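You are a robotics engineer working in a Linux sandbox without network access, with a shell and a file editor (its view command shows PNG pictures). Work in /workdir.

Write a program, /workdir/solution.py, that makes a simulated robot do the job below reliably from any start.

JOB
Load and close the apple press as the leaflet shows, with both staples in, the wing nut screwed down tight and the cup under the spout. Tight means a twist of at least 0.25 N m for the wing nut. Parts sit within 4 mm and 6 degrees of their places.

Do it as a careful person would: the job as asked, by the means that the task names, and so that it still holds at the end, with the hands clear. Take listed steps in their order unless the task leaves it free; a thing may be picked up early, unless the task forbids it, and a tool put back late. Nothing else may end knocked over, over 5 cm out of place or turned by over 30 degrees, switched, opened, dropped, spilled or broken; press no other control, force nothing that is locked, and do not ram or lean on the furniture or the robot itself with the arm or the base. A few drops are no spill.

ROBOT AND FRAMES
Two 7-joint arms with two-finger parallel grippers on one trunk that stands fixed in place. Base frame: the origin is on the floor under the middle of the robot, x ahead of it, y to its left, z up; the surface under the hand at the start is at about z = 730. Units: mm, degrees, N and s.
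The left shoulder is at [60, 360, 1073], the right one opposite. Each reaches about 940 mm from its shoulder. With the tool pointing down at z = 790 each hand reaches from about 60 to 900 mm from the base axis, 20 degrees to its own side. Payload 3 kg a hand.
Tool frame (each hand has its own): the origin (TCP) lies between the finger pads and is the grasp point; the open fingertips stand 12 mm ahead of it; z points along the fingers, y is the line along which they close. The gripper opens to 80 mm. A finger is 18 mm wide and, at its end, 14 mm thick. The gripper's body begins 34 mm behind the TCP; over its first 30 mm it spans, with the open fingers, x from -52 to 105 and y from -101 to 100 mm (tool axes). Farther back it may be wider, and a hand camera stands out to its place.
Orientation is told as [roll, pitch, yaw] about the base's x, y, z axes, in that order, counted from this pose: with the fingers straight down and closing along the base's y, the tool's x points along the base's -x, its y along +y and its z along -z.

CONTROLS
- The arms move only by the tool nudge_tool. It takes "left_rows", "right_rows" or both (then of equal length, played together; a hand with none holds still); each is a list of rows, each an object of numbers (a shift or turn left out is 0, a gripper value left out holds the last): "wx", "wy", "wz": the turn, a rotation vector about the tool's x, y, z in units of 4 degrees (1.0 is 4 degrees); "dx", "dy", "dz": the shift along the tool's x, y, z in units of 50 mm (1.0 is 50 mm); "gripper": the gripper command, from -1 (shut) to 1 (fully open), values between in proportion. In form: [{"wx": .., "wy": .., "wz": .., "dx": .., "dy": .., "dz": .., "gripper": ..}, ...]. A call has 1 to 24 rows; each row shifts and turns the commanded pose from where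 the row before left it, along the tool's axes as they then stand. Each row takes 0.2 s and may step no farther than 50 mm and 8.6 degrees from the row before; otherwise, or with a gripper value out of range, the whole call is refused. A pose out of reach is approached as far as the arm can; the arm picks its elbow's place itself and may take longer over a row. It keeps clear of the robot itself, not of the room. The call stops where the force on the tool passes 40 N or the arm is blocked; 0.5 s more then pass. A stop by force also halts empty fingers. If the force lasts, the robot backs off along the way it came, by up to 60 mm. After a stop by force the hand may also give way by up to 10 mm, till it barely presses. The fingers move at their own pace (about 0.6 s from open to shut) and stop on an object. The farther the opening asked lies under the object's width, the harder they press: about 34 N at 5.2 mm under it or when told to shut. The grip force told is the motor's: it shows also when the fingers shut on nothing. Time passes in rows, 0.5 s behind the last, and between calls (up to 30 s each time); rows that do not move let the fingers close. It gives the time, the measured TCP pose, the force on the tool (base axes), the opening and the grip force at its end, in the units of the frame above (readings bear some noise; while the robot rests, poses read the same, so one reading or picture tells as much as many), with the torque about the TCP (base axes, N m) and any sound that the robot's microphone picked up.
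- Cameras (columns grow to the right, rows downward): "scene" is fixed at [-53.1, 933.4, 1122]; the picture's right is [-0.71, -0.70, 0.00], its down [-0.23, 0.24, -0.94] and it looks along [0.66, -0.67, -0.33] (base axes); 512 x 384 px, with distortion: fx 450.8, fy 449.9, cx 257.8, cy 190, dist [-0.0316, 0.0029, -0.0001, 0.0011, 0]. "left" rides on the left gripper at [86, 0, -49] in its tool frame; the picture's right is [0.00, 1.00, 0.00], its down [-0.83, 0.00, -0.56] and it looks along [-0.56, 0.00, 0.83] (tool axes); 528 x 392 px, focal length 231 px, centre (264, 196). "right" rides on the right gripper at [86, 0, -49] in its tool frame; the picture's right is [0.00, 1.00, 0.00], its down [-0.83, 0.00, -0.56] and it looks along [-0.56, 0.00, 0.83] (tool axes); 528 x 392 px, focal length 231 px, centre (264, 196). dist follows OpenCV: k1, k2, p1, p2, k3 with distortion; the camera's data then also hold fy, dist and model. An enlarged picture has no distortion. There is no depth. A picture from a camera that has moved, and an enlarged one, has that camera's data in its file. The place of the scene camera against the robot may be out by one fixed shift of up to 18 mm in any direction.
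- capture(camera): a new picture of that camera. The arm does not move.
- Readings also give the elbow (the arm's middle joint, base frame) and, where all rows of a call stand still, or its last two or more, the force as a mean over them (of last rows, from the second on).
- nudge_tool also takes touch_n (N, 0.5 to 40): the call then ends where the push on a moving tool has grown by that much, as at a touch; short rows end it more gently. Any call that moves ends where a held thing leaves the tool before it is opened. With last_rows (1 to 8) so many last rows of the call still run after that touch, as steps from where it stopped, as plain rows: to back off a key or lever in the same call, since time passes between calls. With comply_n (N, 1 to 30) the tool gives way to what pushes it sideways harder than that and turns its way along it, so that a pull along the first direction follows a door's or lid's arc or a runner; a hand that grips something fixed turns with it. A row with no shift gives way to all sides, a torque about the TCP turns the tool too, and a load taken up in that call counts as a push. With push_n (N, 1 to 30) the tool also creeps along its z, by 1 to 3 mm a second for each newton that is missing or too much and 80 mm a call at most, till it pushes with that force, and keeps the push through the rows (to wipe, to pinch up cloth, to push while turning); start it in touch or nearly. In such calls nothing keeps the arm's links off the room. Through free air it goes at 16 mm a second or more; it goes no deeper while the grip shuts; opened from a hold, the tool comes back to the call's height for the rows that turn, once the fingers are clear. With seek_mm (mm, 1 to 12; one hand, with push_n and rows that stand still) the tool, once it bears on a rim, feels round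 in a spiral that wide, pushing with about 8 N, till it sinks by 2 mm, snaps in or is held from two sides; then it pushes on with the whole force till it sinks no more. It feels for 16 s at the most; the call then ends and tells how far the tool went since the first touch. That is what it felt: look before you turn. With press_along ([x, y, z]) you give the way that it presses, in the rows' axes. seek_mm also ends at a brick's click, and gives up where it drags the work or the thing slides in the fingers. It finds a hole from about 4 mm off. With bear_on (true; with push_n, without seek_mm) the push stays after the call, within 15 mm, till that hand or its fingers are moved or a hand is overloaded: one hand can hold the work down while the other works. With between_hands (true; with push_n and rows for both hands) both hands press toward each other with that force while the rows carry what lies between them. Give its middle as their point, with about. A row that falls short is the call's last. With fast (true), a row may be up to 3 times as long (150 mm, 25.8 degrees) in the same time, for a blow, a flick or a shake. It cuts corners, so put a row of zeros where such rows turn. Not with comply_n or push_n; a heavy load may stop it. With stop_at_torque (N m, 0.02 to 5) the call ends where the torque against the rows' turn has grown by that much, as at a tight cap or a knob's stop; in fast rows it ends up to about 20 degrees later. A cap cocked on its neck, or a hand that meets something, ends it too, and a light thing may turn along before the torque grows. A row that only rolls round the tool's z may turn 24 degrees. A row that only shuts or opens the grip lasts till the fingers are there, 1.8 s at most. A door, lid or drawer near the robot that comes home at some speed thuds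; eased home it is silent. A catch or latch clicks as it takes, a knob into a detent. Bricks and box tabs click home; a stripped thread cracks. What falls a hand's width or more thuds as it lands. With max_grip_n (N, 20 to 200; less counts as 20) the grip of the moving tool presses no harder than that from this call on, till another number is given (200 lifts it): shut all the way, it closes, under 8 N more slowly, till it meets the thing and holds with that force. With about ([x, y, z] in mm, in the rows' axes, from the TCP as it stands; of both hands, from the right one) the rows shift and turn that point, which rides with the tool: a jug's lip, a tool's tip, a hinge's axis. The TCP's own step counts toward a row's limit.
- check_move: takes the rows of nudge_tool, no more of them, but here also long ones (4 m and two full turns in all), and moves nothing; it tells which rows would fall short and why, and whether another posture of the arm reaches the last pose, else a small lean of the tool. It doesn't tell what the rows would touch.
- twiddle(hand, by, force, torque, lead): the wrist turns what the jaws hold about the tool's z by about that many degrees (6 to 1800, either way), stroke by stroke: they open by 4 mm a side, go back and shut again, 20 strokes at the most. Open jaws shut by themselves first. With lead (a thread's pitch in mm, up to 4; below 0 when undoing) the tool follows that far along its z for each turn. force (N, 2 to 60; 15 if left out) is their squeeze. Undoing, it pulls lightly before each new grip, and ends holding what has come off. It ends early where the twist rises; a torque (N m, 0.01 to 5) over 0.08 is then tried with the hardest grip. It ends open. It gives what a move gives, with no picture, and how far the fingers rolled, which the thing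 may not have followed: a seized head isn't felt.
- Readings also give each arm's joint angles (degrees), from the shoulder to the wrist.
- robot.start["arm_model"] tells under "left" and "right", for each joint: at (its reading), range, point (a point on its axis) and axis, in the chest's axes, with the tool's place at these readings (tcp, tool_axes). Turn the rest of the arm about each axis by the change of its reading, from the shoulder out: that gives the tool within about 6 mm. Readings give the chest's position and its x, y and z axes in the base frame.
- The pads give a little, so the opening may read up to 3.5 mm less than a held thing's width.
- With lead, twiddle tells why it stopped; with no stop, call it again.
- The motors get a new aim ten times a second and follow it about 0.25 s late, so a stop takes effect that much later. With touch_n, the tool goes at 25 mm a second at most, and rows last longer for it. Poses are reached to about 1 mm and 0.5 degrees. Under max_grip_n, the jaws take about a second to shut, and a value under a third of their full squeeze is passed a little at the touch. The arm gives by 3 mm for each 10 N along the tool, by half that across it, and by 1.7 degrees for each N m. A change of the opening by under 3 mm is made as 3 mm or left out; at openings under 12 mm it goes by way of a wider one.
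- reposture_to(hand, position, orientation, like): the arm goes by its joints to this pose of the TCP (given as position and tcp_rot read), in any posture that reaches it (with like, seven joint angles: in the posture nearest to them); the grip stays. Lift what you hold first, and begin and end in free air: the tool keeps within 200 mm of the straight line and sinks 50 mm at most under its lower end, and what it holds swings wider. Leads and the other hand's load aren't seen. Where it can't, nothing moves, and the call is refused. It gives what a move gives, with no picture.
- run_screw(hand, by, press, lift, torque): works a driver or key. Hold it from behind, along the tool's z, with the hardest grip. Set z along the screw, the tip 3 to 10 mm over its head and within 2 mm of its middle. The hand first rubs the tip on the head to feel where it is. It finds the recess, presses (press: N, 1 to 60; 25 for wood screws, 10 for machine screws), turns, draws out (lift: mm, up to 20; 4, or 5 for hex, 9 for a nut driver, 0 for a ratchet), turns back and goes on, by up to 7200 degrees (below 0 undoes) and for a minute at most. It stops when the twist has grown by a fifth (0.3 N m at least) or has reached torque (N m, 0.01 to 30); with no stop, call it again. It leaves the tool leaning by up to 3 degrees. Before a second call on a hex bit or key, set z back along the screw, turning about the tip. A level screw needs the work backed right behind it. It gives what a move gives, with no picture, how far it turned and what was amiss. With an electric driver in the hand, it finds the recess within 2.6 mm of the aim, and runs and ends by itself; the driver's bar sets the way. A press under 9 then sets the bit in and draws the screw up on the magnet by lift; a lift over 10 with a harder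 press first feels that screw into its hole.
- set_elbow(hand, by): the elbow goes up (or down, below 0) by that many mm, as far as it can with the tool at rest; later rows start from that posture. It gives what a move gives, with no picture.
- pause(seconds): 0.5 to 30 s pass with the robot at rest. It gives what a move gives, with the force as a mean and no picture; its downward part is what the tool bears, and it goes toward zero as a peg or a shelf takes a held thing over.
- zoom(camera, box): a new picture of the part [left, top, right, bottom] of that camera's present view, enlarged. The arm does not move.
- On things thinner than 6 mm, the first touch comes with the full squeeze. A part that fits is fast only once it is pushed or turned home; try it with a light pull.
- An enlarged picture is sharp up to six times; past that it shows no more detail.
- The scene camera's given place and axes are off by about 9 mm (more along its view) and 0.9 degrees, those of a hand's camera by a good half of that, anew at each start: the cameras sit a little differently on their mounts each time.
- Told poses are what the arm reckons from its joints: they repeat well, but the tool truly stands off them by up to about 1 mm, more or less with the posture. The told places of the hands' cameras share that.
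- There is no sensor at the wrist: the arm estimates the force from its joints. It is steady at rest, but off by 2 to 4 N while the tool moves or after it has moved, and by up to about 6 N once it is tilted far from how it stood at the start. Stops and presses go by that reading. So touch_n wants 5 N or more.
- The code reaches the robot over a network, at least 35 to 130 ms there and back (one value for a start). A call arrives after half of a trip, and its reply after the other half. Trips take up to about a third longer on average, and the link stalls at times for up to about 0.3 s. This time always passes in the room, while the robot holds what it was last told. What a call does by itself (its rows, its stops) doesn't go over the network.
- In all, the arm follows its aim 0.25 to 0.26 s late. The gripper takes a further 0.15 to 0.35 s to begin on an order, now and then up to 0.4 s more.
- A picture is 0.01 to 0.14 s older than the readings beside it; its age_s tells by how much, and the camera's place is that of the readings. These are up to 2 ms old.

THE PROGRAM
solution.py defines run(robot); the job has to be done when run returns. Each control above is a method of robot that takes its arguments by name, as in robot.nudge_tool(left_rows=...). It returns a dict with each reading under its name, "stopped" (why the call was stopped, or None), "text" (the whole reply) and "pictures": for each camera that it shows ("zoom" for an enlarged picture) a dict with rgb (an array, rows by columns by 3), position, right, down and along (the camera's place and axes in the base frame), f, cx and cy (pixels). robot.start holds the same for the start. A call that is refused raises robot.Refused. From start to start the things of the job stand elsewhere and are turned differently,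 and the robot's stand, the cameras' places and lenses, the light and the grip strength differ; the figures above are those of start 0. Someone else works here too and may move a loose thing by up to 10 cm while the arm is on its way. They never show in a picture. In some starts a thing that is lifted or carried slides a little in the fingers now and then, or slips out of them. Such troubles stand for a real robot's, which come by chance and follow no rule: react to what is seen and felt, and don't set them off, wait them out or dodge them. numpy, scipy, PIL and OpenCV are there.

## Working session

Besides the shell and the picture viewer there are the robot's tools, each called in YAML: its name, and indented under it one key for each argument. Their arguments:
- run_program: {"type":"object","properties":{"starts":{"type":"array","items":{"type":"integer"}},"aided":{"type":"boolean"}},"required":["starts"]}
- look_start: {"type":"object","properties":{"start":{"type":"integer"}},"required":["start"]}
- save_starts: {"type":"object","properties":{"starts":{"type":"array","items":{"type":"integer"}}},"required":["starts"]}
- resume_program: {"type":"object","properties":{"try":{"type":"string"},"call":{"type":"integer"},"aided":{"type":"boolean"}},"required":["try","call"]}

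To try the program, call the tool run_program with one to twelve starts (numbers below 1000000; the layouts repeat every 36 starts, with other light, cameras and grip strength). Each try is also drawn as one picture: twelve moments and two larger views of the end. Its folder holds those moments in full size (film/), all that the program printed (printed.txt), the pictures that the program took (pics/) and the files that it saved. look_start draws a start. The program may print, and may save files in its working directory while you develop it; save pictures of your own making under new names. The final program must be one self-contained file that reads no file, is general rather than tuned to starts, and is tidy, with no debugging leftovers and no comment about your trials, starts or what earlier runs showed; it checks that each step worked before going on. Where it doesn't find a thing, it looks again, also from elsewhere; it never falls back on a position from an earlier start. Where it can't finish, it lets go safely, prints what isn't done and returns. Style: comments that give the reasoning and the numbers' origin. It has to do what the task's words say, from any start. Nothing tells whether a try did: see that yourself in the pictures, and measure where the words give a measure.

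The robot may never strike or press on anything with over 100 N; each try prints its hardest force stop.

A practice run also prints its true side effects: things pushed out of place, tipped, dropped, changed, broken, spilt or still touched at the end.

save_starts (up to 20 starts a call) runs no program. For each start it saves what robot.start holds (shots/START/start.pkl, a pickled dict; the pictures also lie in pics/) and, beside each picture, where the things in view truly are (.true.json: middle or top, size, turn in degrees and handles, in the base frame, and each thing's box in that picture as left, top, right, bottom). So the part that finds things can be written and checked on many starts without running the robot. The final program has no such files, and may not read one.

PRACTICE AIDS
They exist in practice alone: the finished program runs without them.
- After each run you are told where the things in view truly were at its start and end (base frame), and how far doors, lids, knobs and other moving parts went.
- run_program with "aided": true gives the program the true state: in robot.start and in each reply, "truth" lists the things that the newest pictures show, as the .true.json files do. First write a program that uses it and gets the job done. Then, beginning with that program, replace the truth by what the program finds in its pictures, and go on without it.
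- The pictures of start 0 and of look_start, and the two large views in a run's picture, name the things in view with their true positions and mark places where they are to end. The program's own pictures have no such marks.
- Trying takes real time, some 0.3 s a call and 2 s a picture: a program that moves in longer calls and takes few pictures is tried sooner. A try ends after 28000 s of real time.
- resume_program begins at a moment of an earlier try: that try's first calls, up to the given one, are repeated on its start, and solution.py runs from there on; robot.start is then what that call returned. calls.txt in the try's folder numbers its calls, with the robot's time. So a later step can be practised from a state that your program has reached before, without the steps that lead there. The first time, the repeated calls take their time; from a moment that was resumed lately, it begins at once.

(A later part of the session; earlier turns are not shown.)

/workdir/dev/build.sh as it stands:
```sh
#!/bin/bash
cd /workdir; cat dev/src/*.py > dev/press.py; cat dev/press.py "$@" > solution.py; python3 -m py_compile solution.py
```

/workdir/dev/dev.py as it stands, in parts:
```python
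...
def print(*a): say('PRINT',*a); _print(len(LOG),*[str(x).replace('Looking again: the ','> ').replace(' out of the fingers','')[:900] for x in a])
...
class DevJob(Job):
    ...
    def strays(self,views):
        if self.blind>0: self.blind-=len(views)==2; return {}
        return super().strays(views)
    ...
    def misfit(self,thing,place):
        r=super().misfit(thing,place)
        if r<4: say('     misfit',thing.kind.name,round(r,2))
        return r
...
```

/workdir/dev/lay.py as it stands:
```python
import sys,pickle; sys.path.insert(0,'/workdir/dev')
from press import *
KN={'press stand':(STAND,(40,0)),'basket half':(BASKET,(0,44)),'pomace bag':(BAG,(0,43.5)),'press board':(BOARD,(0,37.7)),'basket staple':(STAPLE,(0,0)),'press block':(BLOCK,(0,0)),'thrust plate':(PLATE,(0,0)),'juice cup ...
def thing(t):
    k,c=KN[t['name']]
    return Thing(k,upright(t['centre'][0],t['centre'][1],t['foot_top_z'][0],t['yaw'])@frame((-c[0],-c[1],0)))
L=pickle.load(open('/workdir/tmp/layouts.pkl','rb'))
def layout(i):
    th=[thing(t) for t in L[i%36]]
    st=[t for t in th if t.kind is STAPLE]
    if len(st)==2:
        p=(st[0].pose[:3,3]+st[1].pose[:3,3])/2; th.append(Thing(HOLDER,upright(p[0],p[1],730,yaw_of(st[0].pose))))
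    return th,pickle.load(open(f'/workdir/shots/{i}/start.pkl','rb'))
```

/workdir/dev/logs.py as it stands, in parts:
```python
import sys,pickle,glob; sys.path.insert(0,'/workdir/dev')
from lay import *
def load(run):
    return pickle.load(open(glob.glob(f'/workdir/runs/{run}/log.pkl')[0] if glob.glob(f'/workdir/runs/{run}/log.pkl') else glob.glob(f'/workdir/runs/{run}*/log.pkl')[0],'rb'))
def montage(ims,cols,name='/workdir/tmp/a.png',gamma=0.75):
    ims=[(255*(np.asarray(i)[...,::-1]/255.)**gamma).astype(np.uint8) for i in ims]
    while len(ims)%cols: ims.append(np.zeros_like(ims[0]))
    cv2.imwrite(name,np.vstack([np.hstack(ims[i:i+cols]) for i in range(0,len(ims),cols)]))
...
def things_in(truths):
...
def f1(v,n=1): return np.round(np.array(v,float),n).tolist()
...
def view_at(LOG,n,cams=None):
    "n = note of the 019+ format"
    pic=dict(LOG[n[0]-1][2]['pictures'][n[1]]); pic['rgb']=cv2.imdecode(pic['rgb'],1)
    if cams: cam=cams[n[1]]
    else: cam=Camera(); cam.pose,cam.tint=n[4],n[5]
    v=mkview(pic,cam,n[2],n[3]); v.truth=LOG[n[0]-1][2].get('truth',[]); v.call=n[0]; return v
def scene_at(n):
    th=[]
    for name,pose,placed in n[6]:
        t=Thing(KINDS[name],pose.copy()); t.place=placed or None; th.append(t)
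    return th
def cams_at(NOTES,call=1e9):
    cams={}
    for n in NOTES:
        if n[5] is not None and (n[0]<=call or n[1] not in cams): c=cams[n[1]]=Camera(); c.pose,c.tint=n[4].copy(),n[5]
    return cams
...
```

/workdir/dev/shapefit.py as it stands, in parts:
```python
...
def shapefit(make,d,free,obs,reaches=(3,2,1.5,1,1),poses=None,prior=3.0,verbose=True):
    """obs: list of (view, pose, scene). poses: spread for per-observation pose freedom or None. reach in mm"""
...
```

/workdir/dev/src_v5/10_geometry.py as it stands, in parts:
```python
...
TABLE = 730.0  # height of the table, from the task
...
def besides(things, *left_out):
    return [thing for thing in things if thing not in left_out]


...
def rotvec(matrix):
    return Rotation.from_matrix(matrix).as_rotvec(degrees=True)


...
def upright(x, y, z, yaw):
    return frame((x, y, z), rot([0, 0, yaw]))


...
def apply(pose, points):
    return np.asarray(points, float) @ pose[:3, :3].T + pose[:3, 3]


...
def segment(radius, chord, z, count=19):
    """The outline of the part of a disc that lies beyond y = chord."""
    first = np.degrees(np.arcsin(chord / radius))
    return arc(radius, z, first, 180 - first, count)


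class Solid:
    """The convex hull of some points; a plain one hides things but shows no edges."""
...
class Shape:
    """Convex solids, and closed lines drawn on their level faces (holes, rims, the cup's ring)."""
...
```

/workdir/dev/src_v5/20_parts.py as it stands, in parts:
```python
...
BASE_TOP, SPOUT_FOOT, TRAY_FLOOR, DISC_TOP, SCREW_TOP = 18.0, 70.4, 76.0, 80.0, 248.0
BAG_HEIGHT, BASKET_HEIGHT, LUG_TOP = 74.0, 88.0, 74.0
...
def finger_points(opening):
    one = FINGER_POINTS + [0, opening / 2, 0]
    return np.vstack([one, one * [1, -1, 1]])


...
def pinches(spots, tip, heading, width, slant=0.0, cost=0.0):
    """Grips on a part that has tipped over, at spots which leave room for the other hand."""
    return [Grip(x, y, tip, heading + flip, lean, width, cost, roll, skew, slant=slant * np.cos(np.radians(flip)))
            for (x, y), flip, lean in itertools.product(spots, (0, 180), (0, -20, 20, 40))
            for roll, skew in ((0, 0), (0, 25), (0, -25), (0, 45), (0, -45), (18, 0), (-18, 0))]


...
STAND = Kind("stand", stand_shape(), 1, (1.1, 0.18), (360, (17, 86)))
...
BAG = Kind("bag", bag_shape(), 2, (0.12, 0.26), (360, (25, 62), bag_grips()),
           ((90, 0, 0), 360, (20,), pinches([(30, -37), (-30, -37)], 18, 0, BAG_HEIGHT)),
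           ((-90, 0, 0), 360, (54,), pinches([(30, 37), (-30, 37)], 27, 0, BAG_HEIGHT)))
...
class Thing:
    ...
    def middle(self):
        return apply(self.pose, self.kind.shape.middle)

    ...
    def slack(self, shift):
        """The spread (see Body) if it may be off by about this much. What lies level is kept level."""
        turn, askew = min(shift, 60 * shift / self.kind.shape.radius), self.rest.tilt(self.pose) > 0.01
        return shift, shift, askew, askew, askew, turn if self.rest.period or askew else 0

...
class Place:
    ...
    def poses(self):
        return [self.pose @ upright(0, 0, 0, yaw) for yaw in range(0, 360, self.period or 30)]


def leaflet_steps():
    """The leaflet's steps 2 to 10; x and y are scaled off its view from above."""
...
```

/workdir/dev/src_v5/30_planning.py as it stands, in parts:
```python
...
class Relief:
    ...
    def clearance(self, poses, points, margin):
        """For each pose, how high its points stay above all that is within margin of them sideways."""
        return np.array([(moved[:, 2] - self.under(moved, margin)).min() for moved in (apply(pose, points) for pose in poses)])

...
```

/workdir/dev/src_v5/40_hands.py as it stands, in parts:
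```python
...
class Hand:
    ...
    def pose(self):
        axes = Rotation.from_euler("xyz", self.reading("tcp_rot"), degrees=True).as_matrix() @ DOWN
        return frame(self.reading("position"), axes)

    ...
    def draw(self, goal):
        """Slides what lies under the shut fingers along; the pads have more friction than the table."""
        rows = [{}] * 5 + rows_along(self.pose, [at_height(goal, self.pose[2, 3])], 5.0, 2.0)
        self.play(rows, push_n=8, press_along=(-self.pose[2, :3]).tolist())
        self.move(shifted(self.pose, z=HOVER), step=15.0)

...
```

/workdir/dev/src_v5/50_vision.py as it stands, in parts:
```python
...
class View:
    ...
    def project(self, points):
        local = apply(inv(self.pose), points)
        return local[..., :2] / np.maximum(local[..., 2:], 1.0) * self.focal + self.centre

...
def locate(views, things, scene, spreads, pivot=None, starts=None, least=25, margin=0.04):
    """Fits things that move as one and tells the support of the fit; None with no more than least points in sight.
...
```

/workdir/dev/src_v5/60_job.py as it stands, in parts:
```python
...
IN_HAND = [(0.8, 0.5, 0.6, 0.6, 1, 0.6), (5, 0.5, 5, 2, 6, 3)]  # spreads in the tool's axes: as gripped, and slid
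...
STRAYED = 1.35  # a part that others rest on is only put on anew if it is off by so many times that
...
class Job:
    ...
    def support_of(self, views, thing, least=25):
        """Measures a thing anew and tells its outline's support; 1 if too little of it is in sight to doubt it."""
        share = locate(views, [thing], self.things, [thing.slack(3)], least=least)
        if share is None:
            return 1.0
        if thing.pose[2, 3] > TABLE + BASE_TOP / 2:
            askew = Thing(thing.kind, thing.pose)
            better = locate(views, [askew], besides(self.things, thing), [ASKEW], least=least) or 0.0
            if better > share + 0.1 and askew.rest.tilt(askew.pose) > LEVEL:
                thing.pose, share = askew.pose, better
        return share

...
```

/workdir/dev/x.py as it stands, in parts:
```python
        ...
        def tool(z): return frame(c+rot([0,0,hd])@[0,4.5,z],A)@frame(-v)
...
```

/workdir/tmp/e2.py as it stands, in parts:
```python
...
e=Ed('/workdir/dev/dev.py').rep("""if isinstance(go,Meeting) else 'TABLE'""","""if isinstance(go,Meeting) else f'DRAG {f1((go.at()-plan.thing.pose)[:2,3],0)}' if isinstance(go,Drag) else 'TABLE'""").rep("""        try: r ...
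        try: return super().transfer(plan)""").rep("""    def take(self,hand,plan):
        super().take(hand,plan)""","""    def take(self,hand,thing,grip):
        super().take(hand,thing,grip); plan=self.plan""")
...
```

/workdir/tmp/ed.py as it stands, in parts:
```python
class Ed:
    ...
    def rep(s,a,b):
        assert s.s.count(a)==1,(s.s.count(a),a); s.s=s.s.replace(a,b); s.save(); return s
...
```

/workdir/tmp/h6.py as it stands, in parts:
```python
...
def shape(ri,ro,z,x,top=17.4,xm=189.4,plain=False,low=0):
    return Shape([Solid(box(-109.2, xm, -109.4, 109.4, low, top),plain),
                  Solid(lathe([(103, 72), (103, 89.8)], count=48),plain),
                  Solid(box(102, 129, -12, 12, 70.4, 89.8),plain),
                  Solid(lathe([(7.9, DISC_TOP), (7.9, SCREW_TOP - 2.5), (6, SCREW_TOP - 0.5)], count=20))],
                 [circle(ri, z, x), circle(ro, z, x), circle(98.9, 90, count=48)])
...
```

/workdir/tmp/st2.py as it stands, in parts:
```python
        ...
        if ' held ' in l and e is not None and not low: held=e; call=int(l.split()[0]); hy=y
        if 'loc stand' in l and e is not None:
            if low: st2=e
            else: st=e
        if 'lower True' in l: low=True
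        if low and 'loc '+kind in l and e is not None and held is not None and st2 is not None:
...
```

View /workdir/tmp/a.png

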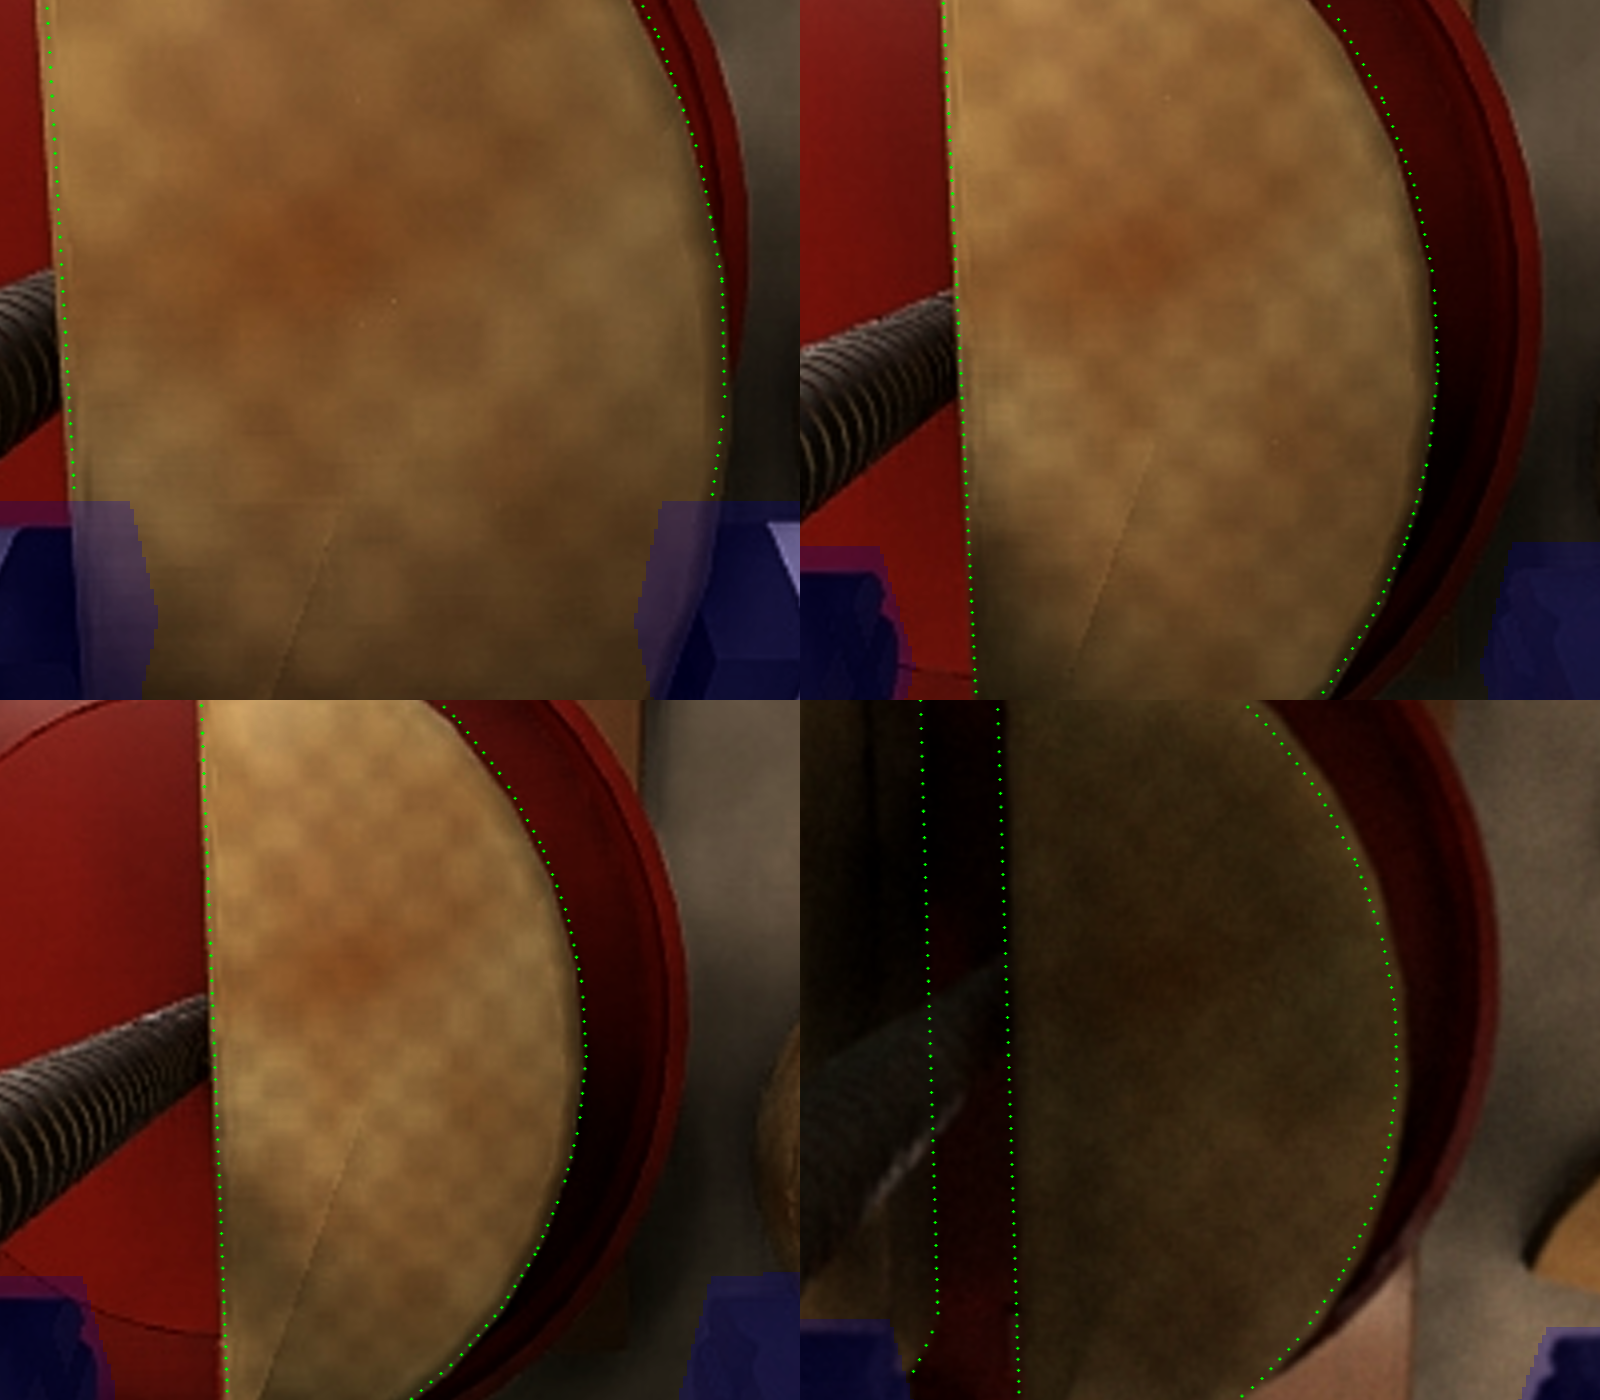

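```bash
cd /workdir; export OMP_NUM_THREADS=1 OPENBLAS_NUM_THREADS=1; cat > tmp/b2.py <<'EOF'
# collects the bag's views: last held look, the two after release
import sys,re; sys.path.insert(0,'/workdir/dev')
from logs import *
out=[]
for f in sorted(glob.glob('/workdir/runs/03[678]*/dev.txt')):
    LOG,NOTES,model,MARKS=pickle.load(open(f.replace('dev.txt','log.pkl'),'rb')); idx={n[0]:i for i,n in enumerate(NOTES)}; kind=None
    for l in open(f):
        m=re.match(r'\d+ == (.*?) rest 0.* (place|TABLE|MEET|DRAG)',l)
        if ' == ' in l: kind=m and m[2]=='place' and m[1]; calls=[]
        if kind=='bag' and ' held ' in l: calls.append(int(l.split()[0]))
        if kind=='bag' and 'lower True' in l:
            k=idx[calls[-1]]; kind=None
            ns=[NOTES[idx[c]] for c in calls]+[NOTES[k+1],NOTES[k+2]]
            out.append((f.split('/')[-2],[(n,LOG[n[0]-1]) for n in ns]))
pickle.dump(out,open('tmp/bagviews.pkl','wb')); print(len(out))
EOF
python3 tmp/b2.py; cat > tmp/b3.py <<'EOF'
import sys,re; sys.path.insert(0,'/workdir/dev')
from logs import *
data=pickle.load(open('tmp/bagviews.pkl','rb'))
def mk(n,e):
    class L:
        def __getitem__(s,i): return e
    return view_at(L(),n)
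V=[[(mk(n,e),n) for n,e in d[-3:]] for _,d in data]
def err(t,v):
    tr=min((x for x in things_in([v.truth]) if x.kind is BAG),key=lambda x:norm(x.middle()-t.middle())); p=[0,43.5,37]
    x=v.tool[:2,0]/norm(v.tool[:2,0]); A=np.array([[x[0],x[1],0],[-x[1],x[0],0],[0,0,1]]); e=apply(t.pose,p)-apply(tr.pose,p)
    return np.r_[A@e,e@tr.pose[:3,1]]
def test(tag,shape):
    BAG.shape=shape; H=[];A=[];S=[]
    for (v,n),(v1,n1),(v2,n2) in V:
        sc=scene_at(n); t=min((x for x in sc if x.kind is BAG),key=lambda x:norm(x.middle()-v.tool[:3,3]))
        for _ in range(3): s=locate([v],[t],sc,IN_HAND[:1],v.tool)
        H.append(err(t,v))
        sc=scene_at(n2); t=min((x for x in sc if x.kind is BAG),key=lambda x:norm(x.middle()-v.tool[:3,3]))
        s2=locate([v1,v2],[t],sc,[t.slack(3)]); A.append(err(t,v2)); S.append((s,s2))
    print(tag,'held',f1(np.mean(H,0),2),f1(np.std(H,0),2),'after',f1(np.mean(A,0),2),f1(np.std(A,0),2),f1(np.mean(S,0),3),flush=True)
P=np.array([(67, 17, 0), (71, 15, 6), (71.6, 14.8, 20), (71.4, 15, 66), (68.3, 16.1, 71), (65, 17.2, 73.3),(60, 21, 74)])
def sh(P,clip=99):
    pts=np.vstack([segment(*r) for r in P]); pts[:,0]=np.clip(pts[:,0],-clip,clip); return Shape([Solid(pts)])
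if __name__=='__main__':
    test('now',sh(P)); test('clip68',sh(P,68.5)); test('clip67',sh(P,67))
    Q=P.copy(); Q[3:,2]+=0.7; test('z+.7',sh(Q))
    Q=P.copy(); Q[3:,0]+=0.7; test('r+.7',sh(Q))
    Q=P.copy(); Q[3:,0]-=0.7; test('r-.7',sh(Q))
    Q=P.copy(); Q[3:,1]-=0.7; test('c-.7',sh(Q))
EOF
time python3 tmp/b3.py
```

```text
43
now held [-0.94, 0.1, 1.24, 0.7] [0.75, 0.89, 0.85, 0.57] after [-0.46, 0.07, -0.0, 0.37] [0.66, 0.75, 0.0, 0.65] [0.789, 0.788]
clip68 held [-0.8, 0.07, 1.24, 0.63] [0.86, 0.83, 0.85, 0.56] after [-0.26, 0.07, -0.0, 0.33] [0.7, 0.71, 0.0, 0.63] [0.784, 0.787]
clip67 held [-0.64, 0.07, 1.22, 0.56] [1.01, 0.79, 0.84, 0.56] after [-0.03, 0.05, -0.0, 0.29] [0.85, 0.67, 0.0, 0.6] [0.773, 0.773]
z+.7 held [-1.04, 0.09, 0.62, 0.68] [0.73, 0.88, 0.86, 0.56] after [-0.48, 0.03, -0.0, 0.45] [0.74, 0.78, 0.0, 0.65] [0.788, 0.795]
r+.7 held [-1.2, 0.11, 0.7, 0.43] [0.8, 0.75, 0.96, 0.63] after [-1.16, 0.05, -0.0, 0.23] [0.78, 0.66, 0.0, 0.63] [0.792, 0.757]
r-.7 held [-0.71, 0.04, 1.79, 0.96] [0.77, 1.1, 0.9, 0.55] after [-0.0, 0.08, -0.0, 0.52] [0.76, 0.9, 0.0, 0.74] [0.782, 0.671]
c-.7 held [-1.13, 0.09, 0.7, 0.93] [0.72, 1.08, 0.94, 0.57] after [-1.07, 0.02, -0.0, 0.86] [0.63, 1.07, 0.0, 0.63] [0.799, 0.777]
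real	0m30.873s
user	0m30.672s
sys	0m0.308s
```

```bash
cd /workdir; export OMP_NUM_THREADS=1 OPENBLAS_NUM_THREADS=1; cat > tmp/b4.py <<'EOF'
import sys; sys.path.insert(0,'/workdir/tmp'); sys.path.insert(0,'/workdir/dev')
from b3 import *
from shapefit import shapefit
obs=[]
for three in V:
    for v,n in three:
        sc=scene_at(n); t=min((x for x in sc if x.kind is BAG),key=lambda x:norm(x.middle()-v.tool[:3,3]))
        c=[x for x in things_in([v.truth]) if x.kind is BAG]
        if c:
            tr=min(c,key=lambda x:norm(x.middle()-t.middle()))
            if norm(tr.middle()-t.middle())<6: obs.append((v,tr.pose,besides(sc,t)))
# survey and approach views
for run in ('038_start183','038_start189','038_start196','038_start205'):
    LOG,NOTES,model,MARKS=load(run); cams=cams_at(NOTES)
    for n in NOTES[:12]:
        v=view_at(LOG,n,cams); th=things_in([v.truth])
        obs+=[(v,t.pose,besides(th,t)) for t in th if t.kind is BAG and norm(t.middle()-v.pose[:3,3])<520]
print(len(obs))
def make(d):
    return sh(np.array([(d['r0'],d['c0'],0),(d['r1'],d['c1'],6),(d['r2'],d['c2'],20),(d['r3'],d['c3'],66),(d['r4'],d['c4'],71),(d['r5'],d['c5'],d['z5']),(60,21,d['z6'])]),d['clip'])
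d=dict(r0=67,c0=17,r1=71,c1=15,r2=71.6,c2=14.8,r3=71.4,c3=15,r4=68.3,c4=16.1,r5=65,c5=17.2,z5=73.3,z6=74.,clip=69.2)
d2,_=shapefit(make,d,list(d),obs,reaches=(2,1.5,1,1,1),poses=(.6,.6,.3,.3,.3,.3),prior=1.0)
test('fit',make(d2))
EOF
time python3 tmp/b4.py
```

```text
163
{'r0': 65.27, 'c0': 18.27, 'r1': 70.8, 'c1': 14.09, 'r2': 71.83, 'c2': 14.9, 'r3': 71.47, 'c3': 14.98, 'r4': 68.47, 'c4': 15.86, 'r5': 64.72, 'c5': 17.96, 'z5': 74.22, 'z6': 74.71, 'clip': 69.38} sd [0.38, 0.64, 0.1, 0.1, 0.09, 0.99, 0.04, 0.08, 0.06, 0.05, 0.25, 0.13, 0.11, 0.12, 0.07] res 0.201 support 0.77 158
fit held [-0.86, 0.07, 0.78, 0.64] [0.83, 0.86, 0.8, 0.57] after [-0.52, 0.02, -0.0, 0.43] [0.7, 0.74, 0.0, 0.61] [0.795, 0.812]
real	0m15.626s
user	0m14.846s
sys	0m1.073s
```

```bash
cd /workdir; export OMP_NUM_THREADS=1 OPENBLAS_NUM_THREADS=1; for f in runs/03[678]*/dev.txt; do awk -v f=$f '/ == /{k=$3; la=0} /look around/{la=1} /misfit/{ if ($NF>0.95) print substr(f,6,12), $1, "placing", k, (la?"LOOKAROUND":""), $3, $4, $5}' $f; done | uniq | cut -c1-90; cat runs/03[678]*/dev.txt | grep PRINT | cut -d' ' -f3- | sed -E 's/[0-9]+/N/g' | sort | uniq -c | sort -nr
```

```text
036_start181 214 placing basket  bag 1.05 
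036_start184 116 placing bag  bag 0.98 
036_start185 169 placing basket  bag 2.19 
036_start188 152 placing basket  bag 1.05 
036_start188 186 placing basket  bag 1.17 
037_start195 601 placing block  block 1.81 
037_start197 113 placing bag  bag 1.13 
037_start198 141 placing bag  bag 1.37 
037_start198 230 placing basket  bag 2.58 
037_start198 230 placing basket  bag 1.05 
037_start200 171 placing bag  bag 1.21 
038_start183 141 placing bag  bag 1.58 
038_start183 231 placing basket  bag 1.01 
038_start187 460 placing block  board 1.02 
038_start189 153 placing basket  bag 1.12 
038_start191 147 placing basket  bag 1.11 
038_start191 180 placing basket  basket half 1.16
038_start191 197 placing basket LOOKAROUND basket half 1.21
038_start192 717 placing cup  cup 1.11 
038_start194 113 placing bag  bag 1.64 
038_start199 156 placing basket  basket half 0.99
038_start199 200 placing basket LOOKAROUND basket half 0.96
038_start199 980 placing cup  cup 1.42 
038_start199 1002 placing cup LOOKAROUND cup 1.11 
038_start201 75 placing bag  bag 0.96 
038_start201 111 placing bag  bag 1.47 
038_start201 131 placing bag LOOKAROUND bag 1.17 
038_start201 168 placing basket  bag 1.13 
038_start201 203 placing basket  bag 1.49 
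038_start201 223 placing basket LOOKAROUND bag 1.22 
038_start201 909 placing cup  cup 1.03 
038_start203 149 placing bag  bag 1.09 
038_start203 186 placing basket  bag 1.13 
038_start203 186 placing basket  bag 1.27 
038_start203 597 placing block  block 1.17 
038_start205 176 placing basket  bag 1.56 
038_start206 113 placing bag  bag 1.23 
038_start206 188 placing basket  bag 2.07 
038_start206 445 placing block  board 1.23 
     22 The press is loaded and closed, the wing nut is tight and the cup is under the spout.
      9 Looking again: a bag seems to have been pushed out of its place.
      7 Looking again: the board slipped out of the fingers.
      4 Looking again: the block is no longer where it was.
      3 Looking again: the wing nut slipped out of the fingers.
      3 Looking again: the wing nut does not lie in the fingers as it was gripped.
      3 Looking again: the cup slipped out of the fingers.
      3 Looking again: the cup seems to be off its place.
      3 Looking again: the block slipped out of the fingers.
      2 high wing nut
      2 high thrust plate
      2 Looking again: the bag slipped out of the fingers.
      2 Looking again: the bag is no longer where it was.
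      1 high board
      1 Looking again: the stand is no longer where it was.
      1 Looking again: the block lies on its other side.
      1 Looking again: the basket half slipped out of the fingers.
      1 Looking again: the basket half seems to be off its place.
      1 Looking again: a block seems to have been pushed out of its place.
```

```bash
cd /workdir; export OMP_NUM_THREADS=1 OPENBLAS_NUM_THREADS=1; cat > tmp/s9.py <<'EOF'
import sys,re; sys.path.insert(0,'/workdir/dev')
from logs import *
steps=leaflet_steps(); R=[]
def mis(st,t,pose):
    m=t.kind.shape.middle
    return min(max(norm(apply(inv(st.pose@p)@pose,m)-m)/2.6,norm(rotvec((inv(st.pose@p)@pose)[:3,:3]))/4.5) for s in steps for pl in s if pl.kind is t.kind for p in pl.poses())
def step(st,t): return min((norm((st.pose@pl.pose)[:3,3]-t.pose[:3,3]),k) for k,s in enumerate(steps) for pl in s if pl.kind is t.kind)[1]
for f in sorted(glob.glob('/workdir/runs/03[678]*/dev.txt'))[int(sys.argv[1])::2]:
    LOG,NOTES,model,MARKS=pickle.load(open(f.replace('dev.txt','log.pkl'),'rb')); idx={n[0]:i for i,n in enumerate(NOTES)}; kind=None; low=False
    for l in open(f):
        m=re.match(r'\d+ == (.*?) rest .* (place|TABLE|MEET|DRAG)',l)
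        if m: kind=m[2]=='place' and m[1]; low=False
        if 'lower True' in l: low=True
        if kind in ('bag','basket half','staple','board','block') and low and 'loc stand' in l:
            low=False; k=idx[int(l.split()[0])]; vs=[view_at(LOG,NOTES[j]) for j in (k-1,k)]; sc=scene_at(NOTES[k+1]); old=scene_at(NOTES[k])
            st=[t for t in sc if t.kind is STAND][0]; on=[t for t in sc if t.place]
            if not on: continue
            last=max(step(st,t) for t in on); tr=things_in([v.truth for v in vs]); ts=[t for t in tr if t.kind is STAND]
            for t in on:
                c=[x for x in tr if x.kind is t.kind and norm(x.middle()-t.middle())<10]
                if step(st,t)<last-1 or not c or not ts: continue
                kept=t.pose; row=[mis(ts[0],t,c[0].pose)]
                for spreads,mg in (([t.slack(3)],.04),([t.slack(1),t.slack(3)],.08),([t.slack(.6),t.slack(3)],.08)):
                    s=locate(vs,[t],sc,spreads,least=80,margin=mg); row.append(mis(st,t,t.pose)); t.pose=kept
                R.append(row)
                if max(row)>1.1: print(f.split('/')[-2],l.split()[0],kind,'|',t.kind.name,f1(row,2),flush=True)
R=np.array(R); print(len(R),(R>1.1).sum(0),(R>1.35).sum(0))
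EOF
(python3 tmp/s9.py 0 > tmp/o0.txt & python3 tmp/s9.py 1 > tmp/o1.txt; wait); cat tmp/o0.txt tmp/o1.txt
```

```text
037_start195 601 block | block [0.53, 1.8, 0.05, 0.07]
037_start198 141 bag | bag [0.4, 1.35, 0.33, 0.31]
038_start183 141 bag | bag [0.29, 1.23, 1.23, 1.23]
038_start196 76 bag | bag [1.28, 0.58, 0.58, 0.58]
038_start196 111 bag | bag [1.28, 0.84, 0.84, 0.84]
038_start201 111 bag | bag [1.06, 1.47, 1.05, 1.47]
038_start201 168 basket half | bag [1.06, 1.14, 1.26, 1.14]
038_start201 203 basket half | bag [1.06, 1.53, 1.01, 0.95]
038_start205 176 basket half | bag [0.53, 1.54, 0.49, 0.48]
418 [2 7 2 3] [0 4 0 1]
036_start188 186 basket half | bag [0.94, 1.17, 0.64, 1.17]
037_start200 171 bag | bag [34.54, 0.38, 0.37, 0.37]
037_start200 203 basket half | bag [34.54, 0.58, 0.49, 0.47]
037_start200 236 basket half | bag [34.54, 0.22, 0.26, 0.3]
038_start187 76 bag | bag [1.17, 0.41, 0.4, 0.4]
038_start187 108 bag | bag [1.17, 0.76, 0.59, 0.76]
038_start187 144 basket half | bag [1.17, 0.58, 0.55, 0.47]
038_start187 178 basket half | bag [1.17, 0.9, 0.85, 0.9]
038_start191 147 basket half | bag [0.5, 1.11, 0.29, 0.29]
038_start194 113 bag | bag [0.63, 1.66, 1.66, 1.66]
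038_start203 76 bag | bag [1.31, 0.86, 0.86, 0.86]
038_start203 149 bag | bag [1.31, 1.15, 1.22, 1.15]
038_start203 186 basket half | bag [1.31, 1.1, 0.93, 1.1]
038_start203 186 basket half | bag [0.8, 1.52, 0.67, 0.62]
038_start203 249 basket half | bag [1.31, 0.94, 0.9, 0.87]
038_start206 113 bag | bag [0.21, 1.23, 1.23, 1.23]
038_start206 188 basket half | bag [0.21, 2.06, 0.3, 0.26]
038_start206 445 block | board [1.45, 1.23, 1.23, 1.23]
421 [12  9  4  6] [4 3 1 1]
```

```bash
cd /workdir; export OMP_NUM_THREADS=1 OPENBLAS_NUM_THREADS=1; cat > tmp/b5.py <<'EOF'
import sys; sys.path.insert(0,'/workdir/tmp'); sys.path.insert(0,'/workdir/dev')
from b3 import *
ims=[]
for i in (0,5,9,14,20,27):
    v,n=V[i][1]; sc=scene_at(V[i][2][1]); t=min((x for x in sc if x.kind is BAG),key=lambda x:norm(x.middle()-v.tool[:3,3]))
    tr=min((x for x in things_in([v.truth]) if x.kind is BAG),key=lambda x:norm(x.middle()-t.middle()))
    tips=apply(tr.pose,[(66,20,70),(-66,20,70)]); tip=min(tips,key=lambda p:norm(p-v.pose[:3,3]))
    im=np.pad(draw(v,[tr],scale=4,gamma=1),((300,300),(300,300),(0,0))); u=np.int32(np.clip(v.project(tip),0,[527,391])*4)+300; ims.append(im[u[1]-200:u[1]+300,u[0]-250:u[0]+250])
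montage(ims,3,gamma=0.9)
EOF
python3 tmp/b5.py
```

```text
(no output)
```

View /workdir/tmp/a.png

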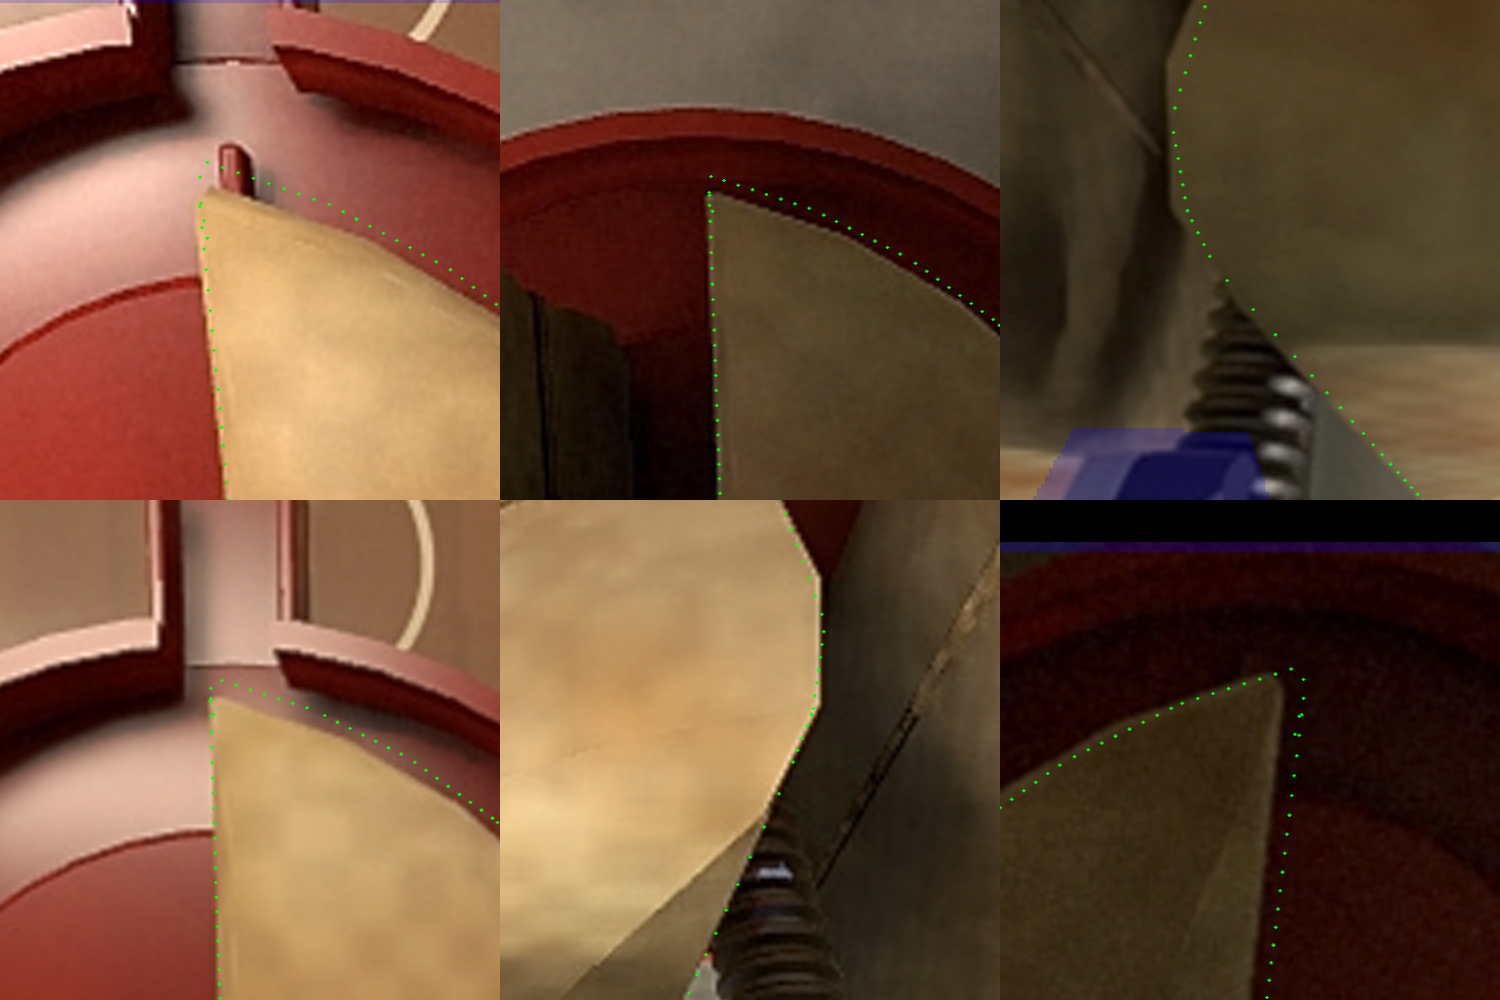

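```bash
cd /workdir; export OMP_NUM_THREADS=1 OPENBLAS_NUM_THREADS=1; python3 - <<'EOF'
s=open('tmp/b4.py').read()
s=s[:s.index('def make(d)')]+'''
def make(d):
    P=np.array([(d['r0'],d['c0'],0),(d['r1'],d['c1'],6),(d['r2'],d['c2'],20),(d['r3'],d['c3'],66),(d['r4'],d['c4'],71),(d['r5'],d['c5'],d['z5']),(60,21,d['z6'])])
    return Shape([Solid(np.vstack([segment(*r)*[1+d['sx' if r[2]>30 else 'sb']/70,1,1] for r in P]))])
d=dict(r0=67,c0=17,r1=71,c1=15,r2=71.6,c2=14.8,r3=71.4,c3=15,r4=68.3,c4=16.1,r5=65,c5=17.2,z5=73.3,z6=74.,sx=-.5,sb=0)
d2,_=shapefit(make,d,list(d),obs,reaches=(2,1.5,1,1,1),poses=(.4,.4,.3,.3,.3,.3),prior=1.0)
test('fit',make(d2))
for sx in (-.7,-1.4):
    test(sx,make({**d,'sx':sx,'sb':sx}))
    test(sx,make({**d,'sx':sx,'sb':sx,'r3':71.9,'r4':68.9,'r5':65.5,'z5':73.8,'z6':74.4}))
'''
open('tmp/b6.py','w').write(s)
EOF
python3 tmp/b6.py
```

```text
163
{'r0': 66.12, 'c0': 18.4, 'r1': 71.41, 'c1': 13.98, 'r2': 72.12, 'c2': 14.75, 'r3': 71.93, 'c3': 15.16, 'r4': 70.14, 'c4': 16.15, 'r5': 66.15, 'c5': 18.17, 'z5': 74.24, 'z6': 74.84, 'sx': -1.52, 'sb': -1.35} sd [0.28, 0.61, 0.12, 0.1, 0.08, 0.11, 0.04, 0.06, 0.05, 0.04, 0.23, 0.12, 0.1, 0.11, 0.05, 0.18] res 0.218 support 0.78 157
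fit held [-0.1, 0.07, 0.45, 0.18] [0.73, 0.59, 0.73, 0.57] after [0.07, 0.01, -0.0, 0.1] [0.7, 0.61, 0.0, 0.6] [0.79, 0.815]
-0.7 held [-0.52, 0.1, 1.29, 0.63] [0.82, 0.84, 0.83, 0.56] after [-0.14, 0.08, -0.0, 0.38] [0.7, 0.74, 0.0, 0.64] [0.799, 0.773]
-0.7 held [-0.75, 0.09, 0.71, 0.5] [0.78, 0.78, 0.84, 0.61] after [-0.45, 0.06, -0.0, 0.27] [0.66, 0.7, 0.0, 0.65] [0.8, 0.805]
-1.4 held [-0.06, 0.08, 1.33, 0.53] [0.85, 0.78, 0.87, 0.58] after [0.33, 0.07, -0.0, 0.36] [0.74, 0.73, 0.0, 0.64] [0.774, 0.727]
-1.4 held [-0.34, 0.07, 0.83, 0.43] [0.82, 0.76, 0.83, 0.64] after [-0.18, 0.08, -0.0, 0.32] [0.68, 0.71, 0.0, 0.64] [0.776, 0.787]
```

```bash
cd /workdir; export OMP_NUM_THREADS=1 OPENBLAS_NUM_THREADS=1; cat tmp/ed.py; python3 - <<'EOF'
import sys; sys.path.insert(0,'tmp')
from ed import Ed
e=Ed('20')
e.rep('''    profile = [(67, 17, 0), (71, 15, 6), (71.6, 14.8, 20), (71.4, 15, 66), (68.3, 16.1, 71), (65, 17.2, 73.3),
               (60, 21, BAG_HEIGHT)]
    return Shape([Solid(np.vstack([segment(*ring) for ring in profile]))])''','''    profile = [(66.2, 18.2, 0), (71.4, 14.4, 6), (72.1, 14.8, 20), (71.9, 15.1, 66), (70.1, 16.1, 71), (66.1, 18.1, 74),
               (60, 21, BAG_HEIGHT + 0.5)]
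    return Shape([Solid(np.vstack([segment(*ring) for ring in profile]) * [0.979, 1, 1])])''')
e.rep('''    for y, heading, lean in itertools.product((0, 14, -14, 26, -26), (90, -90), (0, -20, 20, -35, 35, 45)):''','''    # At 23 mm off the middle the inner finger has the most room between the screw and a board's handle.
    for y, heading, lean in itertools.product((0, 14, -14, 23, -23, 29, -29), (90, -90), (0, -24, 24, -35, 35, 45)):''')
e.rep('''pinches([(33, -18), (-33, -18)], 7, 0, 11) + pinches([(50, -18), (-50, -18)], 7, 0, 17)
            + pinches([(0, -15)], 7, 0, 30) + pinches([(0, -1)], 7, 90, 36, cost=1)),''','''pinches([(33, -18), (-33, -18)], 7, 0, 11)
            + pinches([(0, -15)], 7, 0, 30) + pinches([(0, -1)], 7, 90, 36, cost=1)),''')
e.rep("upright(0, 0.8 * s, DISC_TOP","upright(0, 0.5 * s, DISC_TOP")
e=Ed('30')
e.rep('''        tight = [self.clearance([tool], finger_points(opening), 2)[0] < 0.5,
''','''        tight = [self.clearance([tool], finger_points(opening), 2)[0] < 0.5,
                 self.clearance([tool], finger_points(opening), 4)[0] < 0.5,
''')
e.rep("[1.0, 1.0, 0.4]","[1.0, 0.5, 1.0, 0.4]")
EOF
grep -n "strays\|STRAYED\|support_of" dev/src/*.py dev/dev.py
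```

```text
class Ed:
    def __init__(s,n):
        import glob; s.p=glob.glob(f'/workdir/dev/src/{n}*.py')[0] if n[0].isdigit() else n; s.s=open(s.p).read()
    def rep(s,a,b):
        assert s.s.count(a)==1,(s.s.count(a),a); s.s=s.s.replace(a,b); s.save(); return s
    def cut(s,a,b,new):
        i=s.s.index(a); j=s.s.index(b,i) if b else len(s.s); s.s=s.s[:i]+new+s.s[j:]; s.save(); return s
    def save(s): open(s.p,'w').write(s.s)
dev/src/60_job.py:19:STRAYED = 1.35  # a part that others rest on is only put on anew if it is off by so many times that
dev/src/60_job.py:196:            if within and self.support_of(views, thing, least=80) < SEEN:
dev/src/60_job.py:198:        for part, pose in self.strays(views).items():
dev/src/60_job.py:208:    def strays(self, views):
dev/src/60_job.py:216:            if self.step_of(part) >= last - 1 and (self.support_of(views, part, least=80) < GONE
dev/src/60_job.py:217:                                                   or self.misfit(part, part.place) > STRAYED):
dev/src/60_job.py:236:    def support_of(self, views, thing, least=25):
dev/src/60_job.py:281:        if self.support_of(views, thing) < SEEN:
dev/src/60_job.py:284:            if norm(other.middle() - planned) < 260 and self.support_of(views, other, least=80) < GONE:
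dev/src/60_job.py:436:        if self.support_of(views, thing) < GONE:
dev/src/60_job.py:442:        for part in self.strays(views) if goal.place else ():
dev/dev.py:8:SHIFTS={}  # kind name -> list of (x, y, releases without the check for strays) used on successive placings
dev/dev.py:91:    def strays(self,views):
dev/dev.py:93:        return super().strays(views)
```

```bash
cd /workdir; export OMP_NUM_THREADS=1 OPENBLAS_NUM_THREADS=1; python3 - <<'EOF'
import sys; sys.path.insert(0,'tmp')
from ed import Ed
e=Ed('60')
e.rep('''STRAYED = 1.35  # a part that others rest on is only put on anew if it is off by so many times that
''','''SUSPECT, STRAYED = 1.1, 1.25  # a part that others rest on is looked at closely, and put on anew, at so many times that
''')
e.rep("for part, pose in self.strays(views).items():","for part, pose in self.strays(views, STRAYED).items():")
e.rep("def strays(self, views):","def strays(self, views, limit):")
e.rep("self.misfit(part, part.place) > STRAYED","self.misfit(part, part.place) > limit")
e.rep("for part in self.strays(views) if goal.place else ():","for part in self.strays(views, SUSPECT) if goal.place else ():")
e.rep('''        share = locate(views, [thing], self.things, [thing.slack(3)], least=least)
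''','''        # A part on the press is half hidden, so it takes a clearly better fit to show that it has moved.
        spreads = [thing.slack(shift) for shift in ((1, 3) if thing.place else (3,))]
        share = locate(views, [thing], self.things, spreads, least=least, margin=0.08)
''')
e=Ed('dev/dev.py')
e.rep("def strays(self,views):","def strays(self,views,limit):"); e.rep("super().strays(views)","super().strays(views,limit)")
EOF
./dev/build.sh dev/dev.py; grep -B12 -A14 "cup seems" runs/038_start199/dev.txt | cut -c1-150; grep -B9 -A8 "stand is no" runs/038_start194/dev.txt | cut -c1-150
```

```text
958      grasp right w 52.7 of 53.5 off 0.5 F [-4.4, -1.2, 1.9]
966      held cup 0.74 208 by [0.3, 0.2, -0.0] 0.3 err [0.2, 0.9, -0.2] -0.0 tilt 43.0/43
970      held cup 0.77 205 by [-0.6, 0.8, -0.5] 0.4 err [0.4, -0.2, -1.0] 0.0 tilt 0.5/2
970      loc stand 0.45 409 by [0.9, 0.7, 0.0] 0.2 err [1.8, 0.0, -0.3] -0.0 tilt 0.0/0
972      held cup 0.83 208 by [1.0, -0.1, -0.1] 1.2 err [-0.2, 0.3, -0.9] -0.0 tilt 0.9/1
972      loc stand 0.45 441 by [0.1, 0.2, 0.0] 0.0 err [1.9, 0.2, -0.3] 0.0 tilt 0.0/0
972      loc ring 0.83 118 by [-1.9, -0.6, 0.0] 0.0 
975      lower True [-0.0, 0.3, -1.0] w 52.6 F [-2.0, -1.3, -0.2]
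980      loc stand 0.56 1214 by [-0.0, 0.3, 0.0] 0.3 err [1.9, 0.5, -0.3] 0.3 tilt 0.0/0
980      loc cup 0.81 386 by [-1.7, 0.9, 0.0] 0.0 err [-0.3, 0.4, 0.2] 0.0 tilt 0.0/0
980      loc cup 0.85 387 by [0.6, 0.2, -0.8] 0.2 err [0.2, 0.6, -0.5] 0.0 tilt 0.2/0
980      misfit cup 1.42
980 PRINT Looking again: the cup seems to be off its place.
983 look around cup [486.0, 223.0, 770.0]
986       reposture right 
1002      loc stand 0.65 3941 by [-0.5, -0.5, 0.0] 0.2 err [1.4, 0.0, -0.3] 0.4 tilt 0.0/0
1002      misfit cup 1.11
1002 missing []
1002 == cup rest 0 right lean -28 roll 0.0 skew 0 cost 1.2 place [486.0, 223.0, 770.0] grip [0.0, 0.0, 34.0] t 1570.3
1008      loc cup 0.84 207 by [-0.9, -0.2, 0.0] 0.0 err [-0.7, 0.1, 0.2] 0.0 tilt 0.0/0
1008      loc cup 0.85 204 by [0.7, 0.2, -0.7] 0.1 err [0.0, 0.3, -0.5] 0.0 tilt 0.1/0
1008      loc stand 0.53 734 by [0.6, 0.2, 0.0] 0.1 err [2.0, 0.2, -0.3] 0.3 tilt 0.0/0
1012      loc cup 0.92 106 by [0.1, -0.0, 0.0] 0.0 err [-0.5, 0.0, 0.2] 0.0 tilt 0.0/0
1013      grasp right w 52.9 of 52.5 off 0.2 F [-1.0, 0.8, -0.7]
1015      held cup 0.95 102 by [0.7, -0.1, -0.0] 0.7 err [0.3, 0.5, -0.8] 0.0 tilt 0.7/0
1018      held cup 0.97 101 by [0.1, 0.2, -0.2] 0.3 err [0.3, 0.1, -0.8] -0.0 tilt 0.7/0
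1018      loc stand 0.54 340 by [-2.1, 0.5, 0.0] 0.5 err [-0.1, 0.7, -0.3] 0.8 tilt 0.0/0
388      misfit board 0.65
388      misfit board 0.63
388      loc block 0.75 275 by [0.0, 0.0, 0.0] 0.0 err [1.0, 0.5, -0.2] -0.8 tilt 0.0/0
388      loc block 0.78 273 by [-0.1, -0.3, -1.2] 2.1 err [1.0, 0.2, -1.4] -0.6 tilt 2.1/0
388      misfit block 0.2
388 == block rest 0 left lean 45 roll 0.0 skew 0 cost 1.8 place [318.0, 52.0, 741.0] grip [0.0, -14.0, 18.0] t 596.5
397      loc block 0.93 123 by [0.5, -0.6, 0.0] 0.1 err [0.8, -0.3, -0.2] 0.1 tilt 0.0/0
397      loc block 0.68 117 by [-0.5, -0.9, 0.0] 0.0 err [0.1, -0.4, -0.2] -0.4 tilt 0.0/0
397      loc stand 0.27 63 by [0.2, -0.0, 0.0] 0.0 err [1.6, 0.9, -0.3] -0.4 tilt 0.0/0
397 PRINT Looking again: the stand is no longer where it was.
400 look around stand [615.0, 202.0, 854.0]
414      loc stand 0.7 4537 by [-0.7, 0.1, 0.0] 0.1 err [0.9, 1.0, -0.3] -0.3 tilt 0.0/0
414      misfit board 0.57
414      misfit board 0.43
414      misfit block 0.12
414 missing []
414 == block rest 0 left lean 45 roll 0.0 skew 0 cost 1.8 place [441.0, 180.0, 741.0] grip [0.0, 14.0, 18.0] t 640.4
421      loc block 0.0 124 by [0.0, 0.0, 0.0] 0.0 err [77.1, -51.4, -0.2] 10.6 tilt 0.0/0
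```

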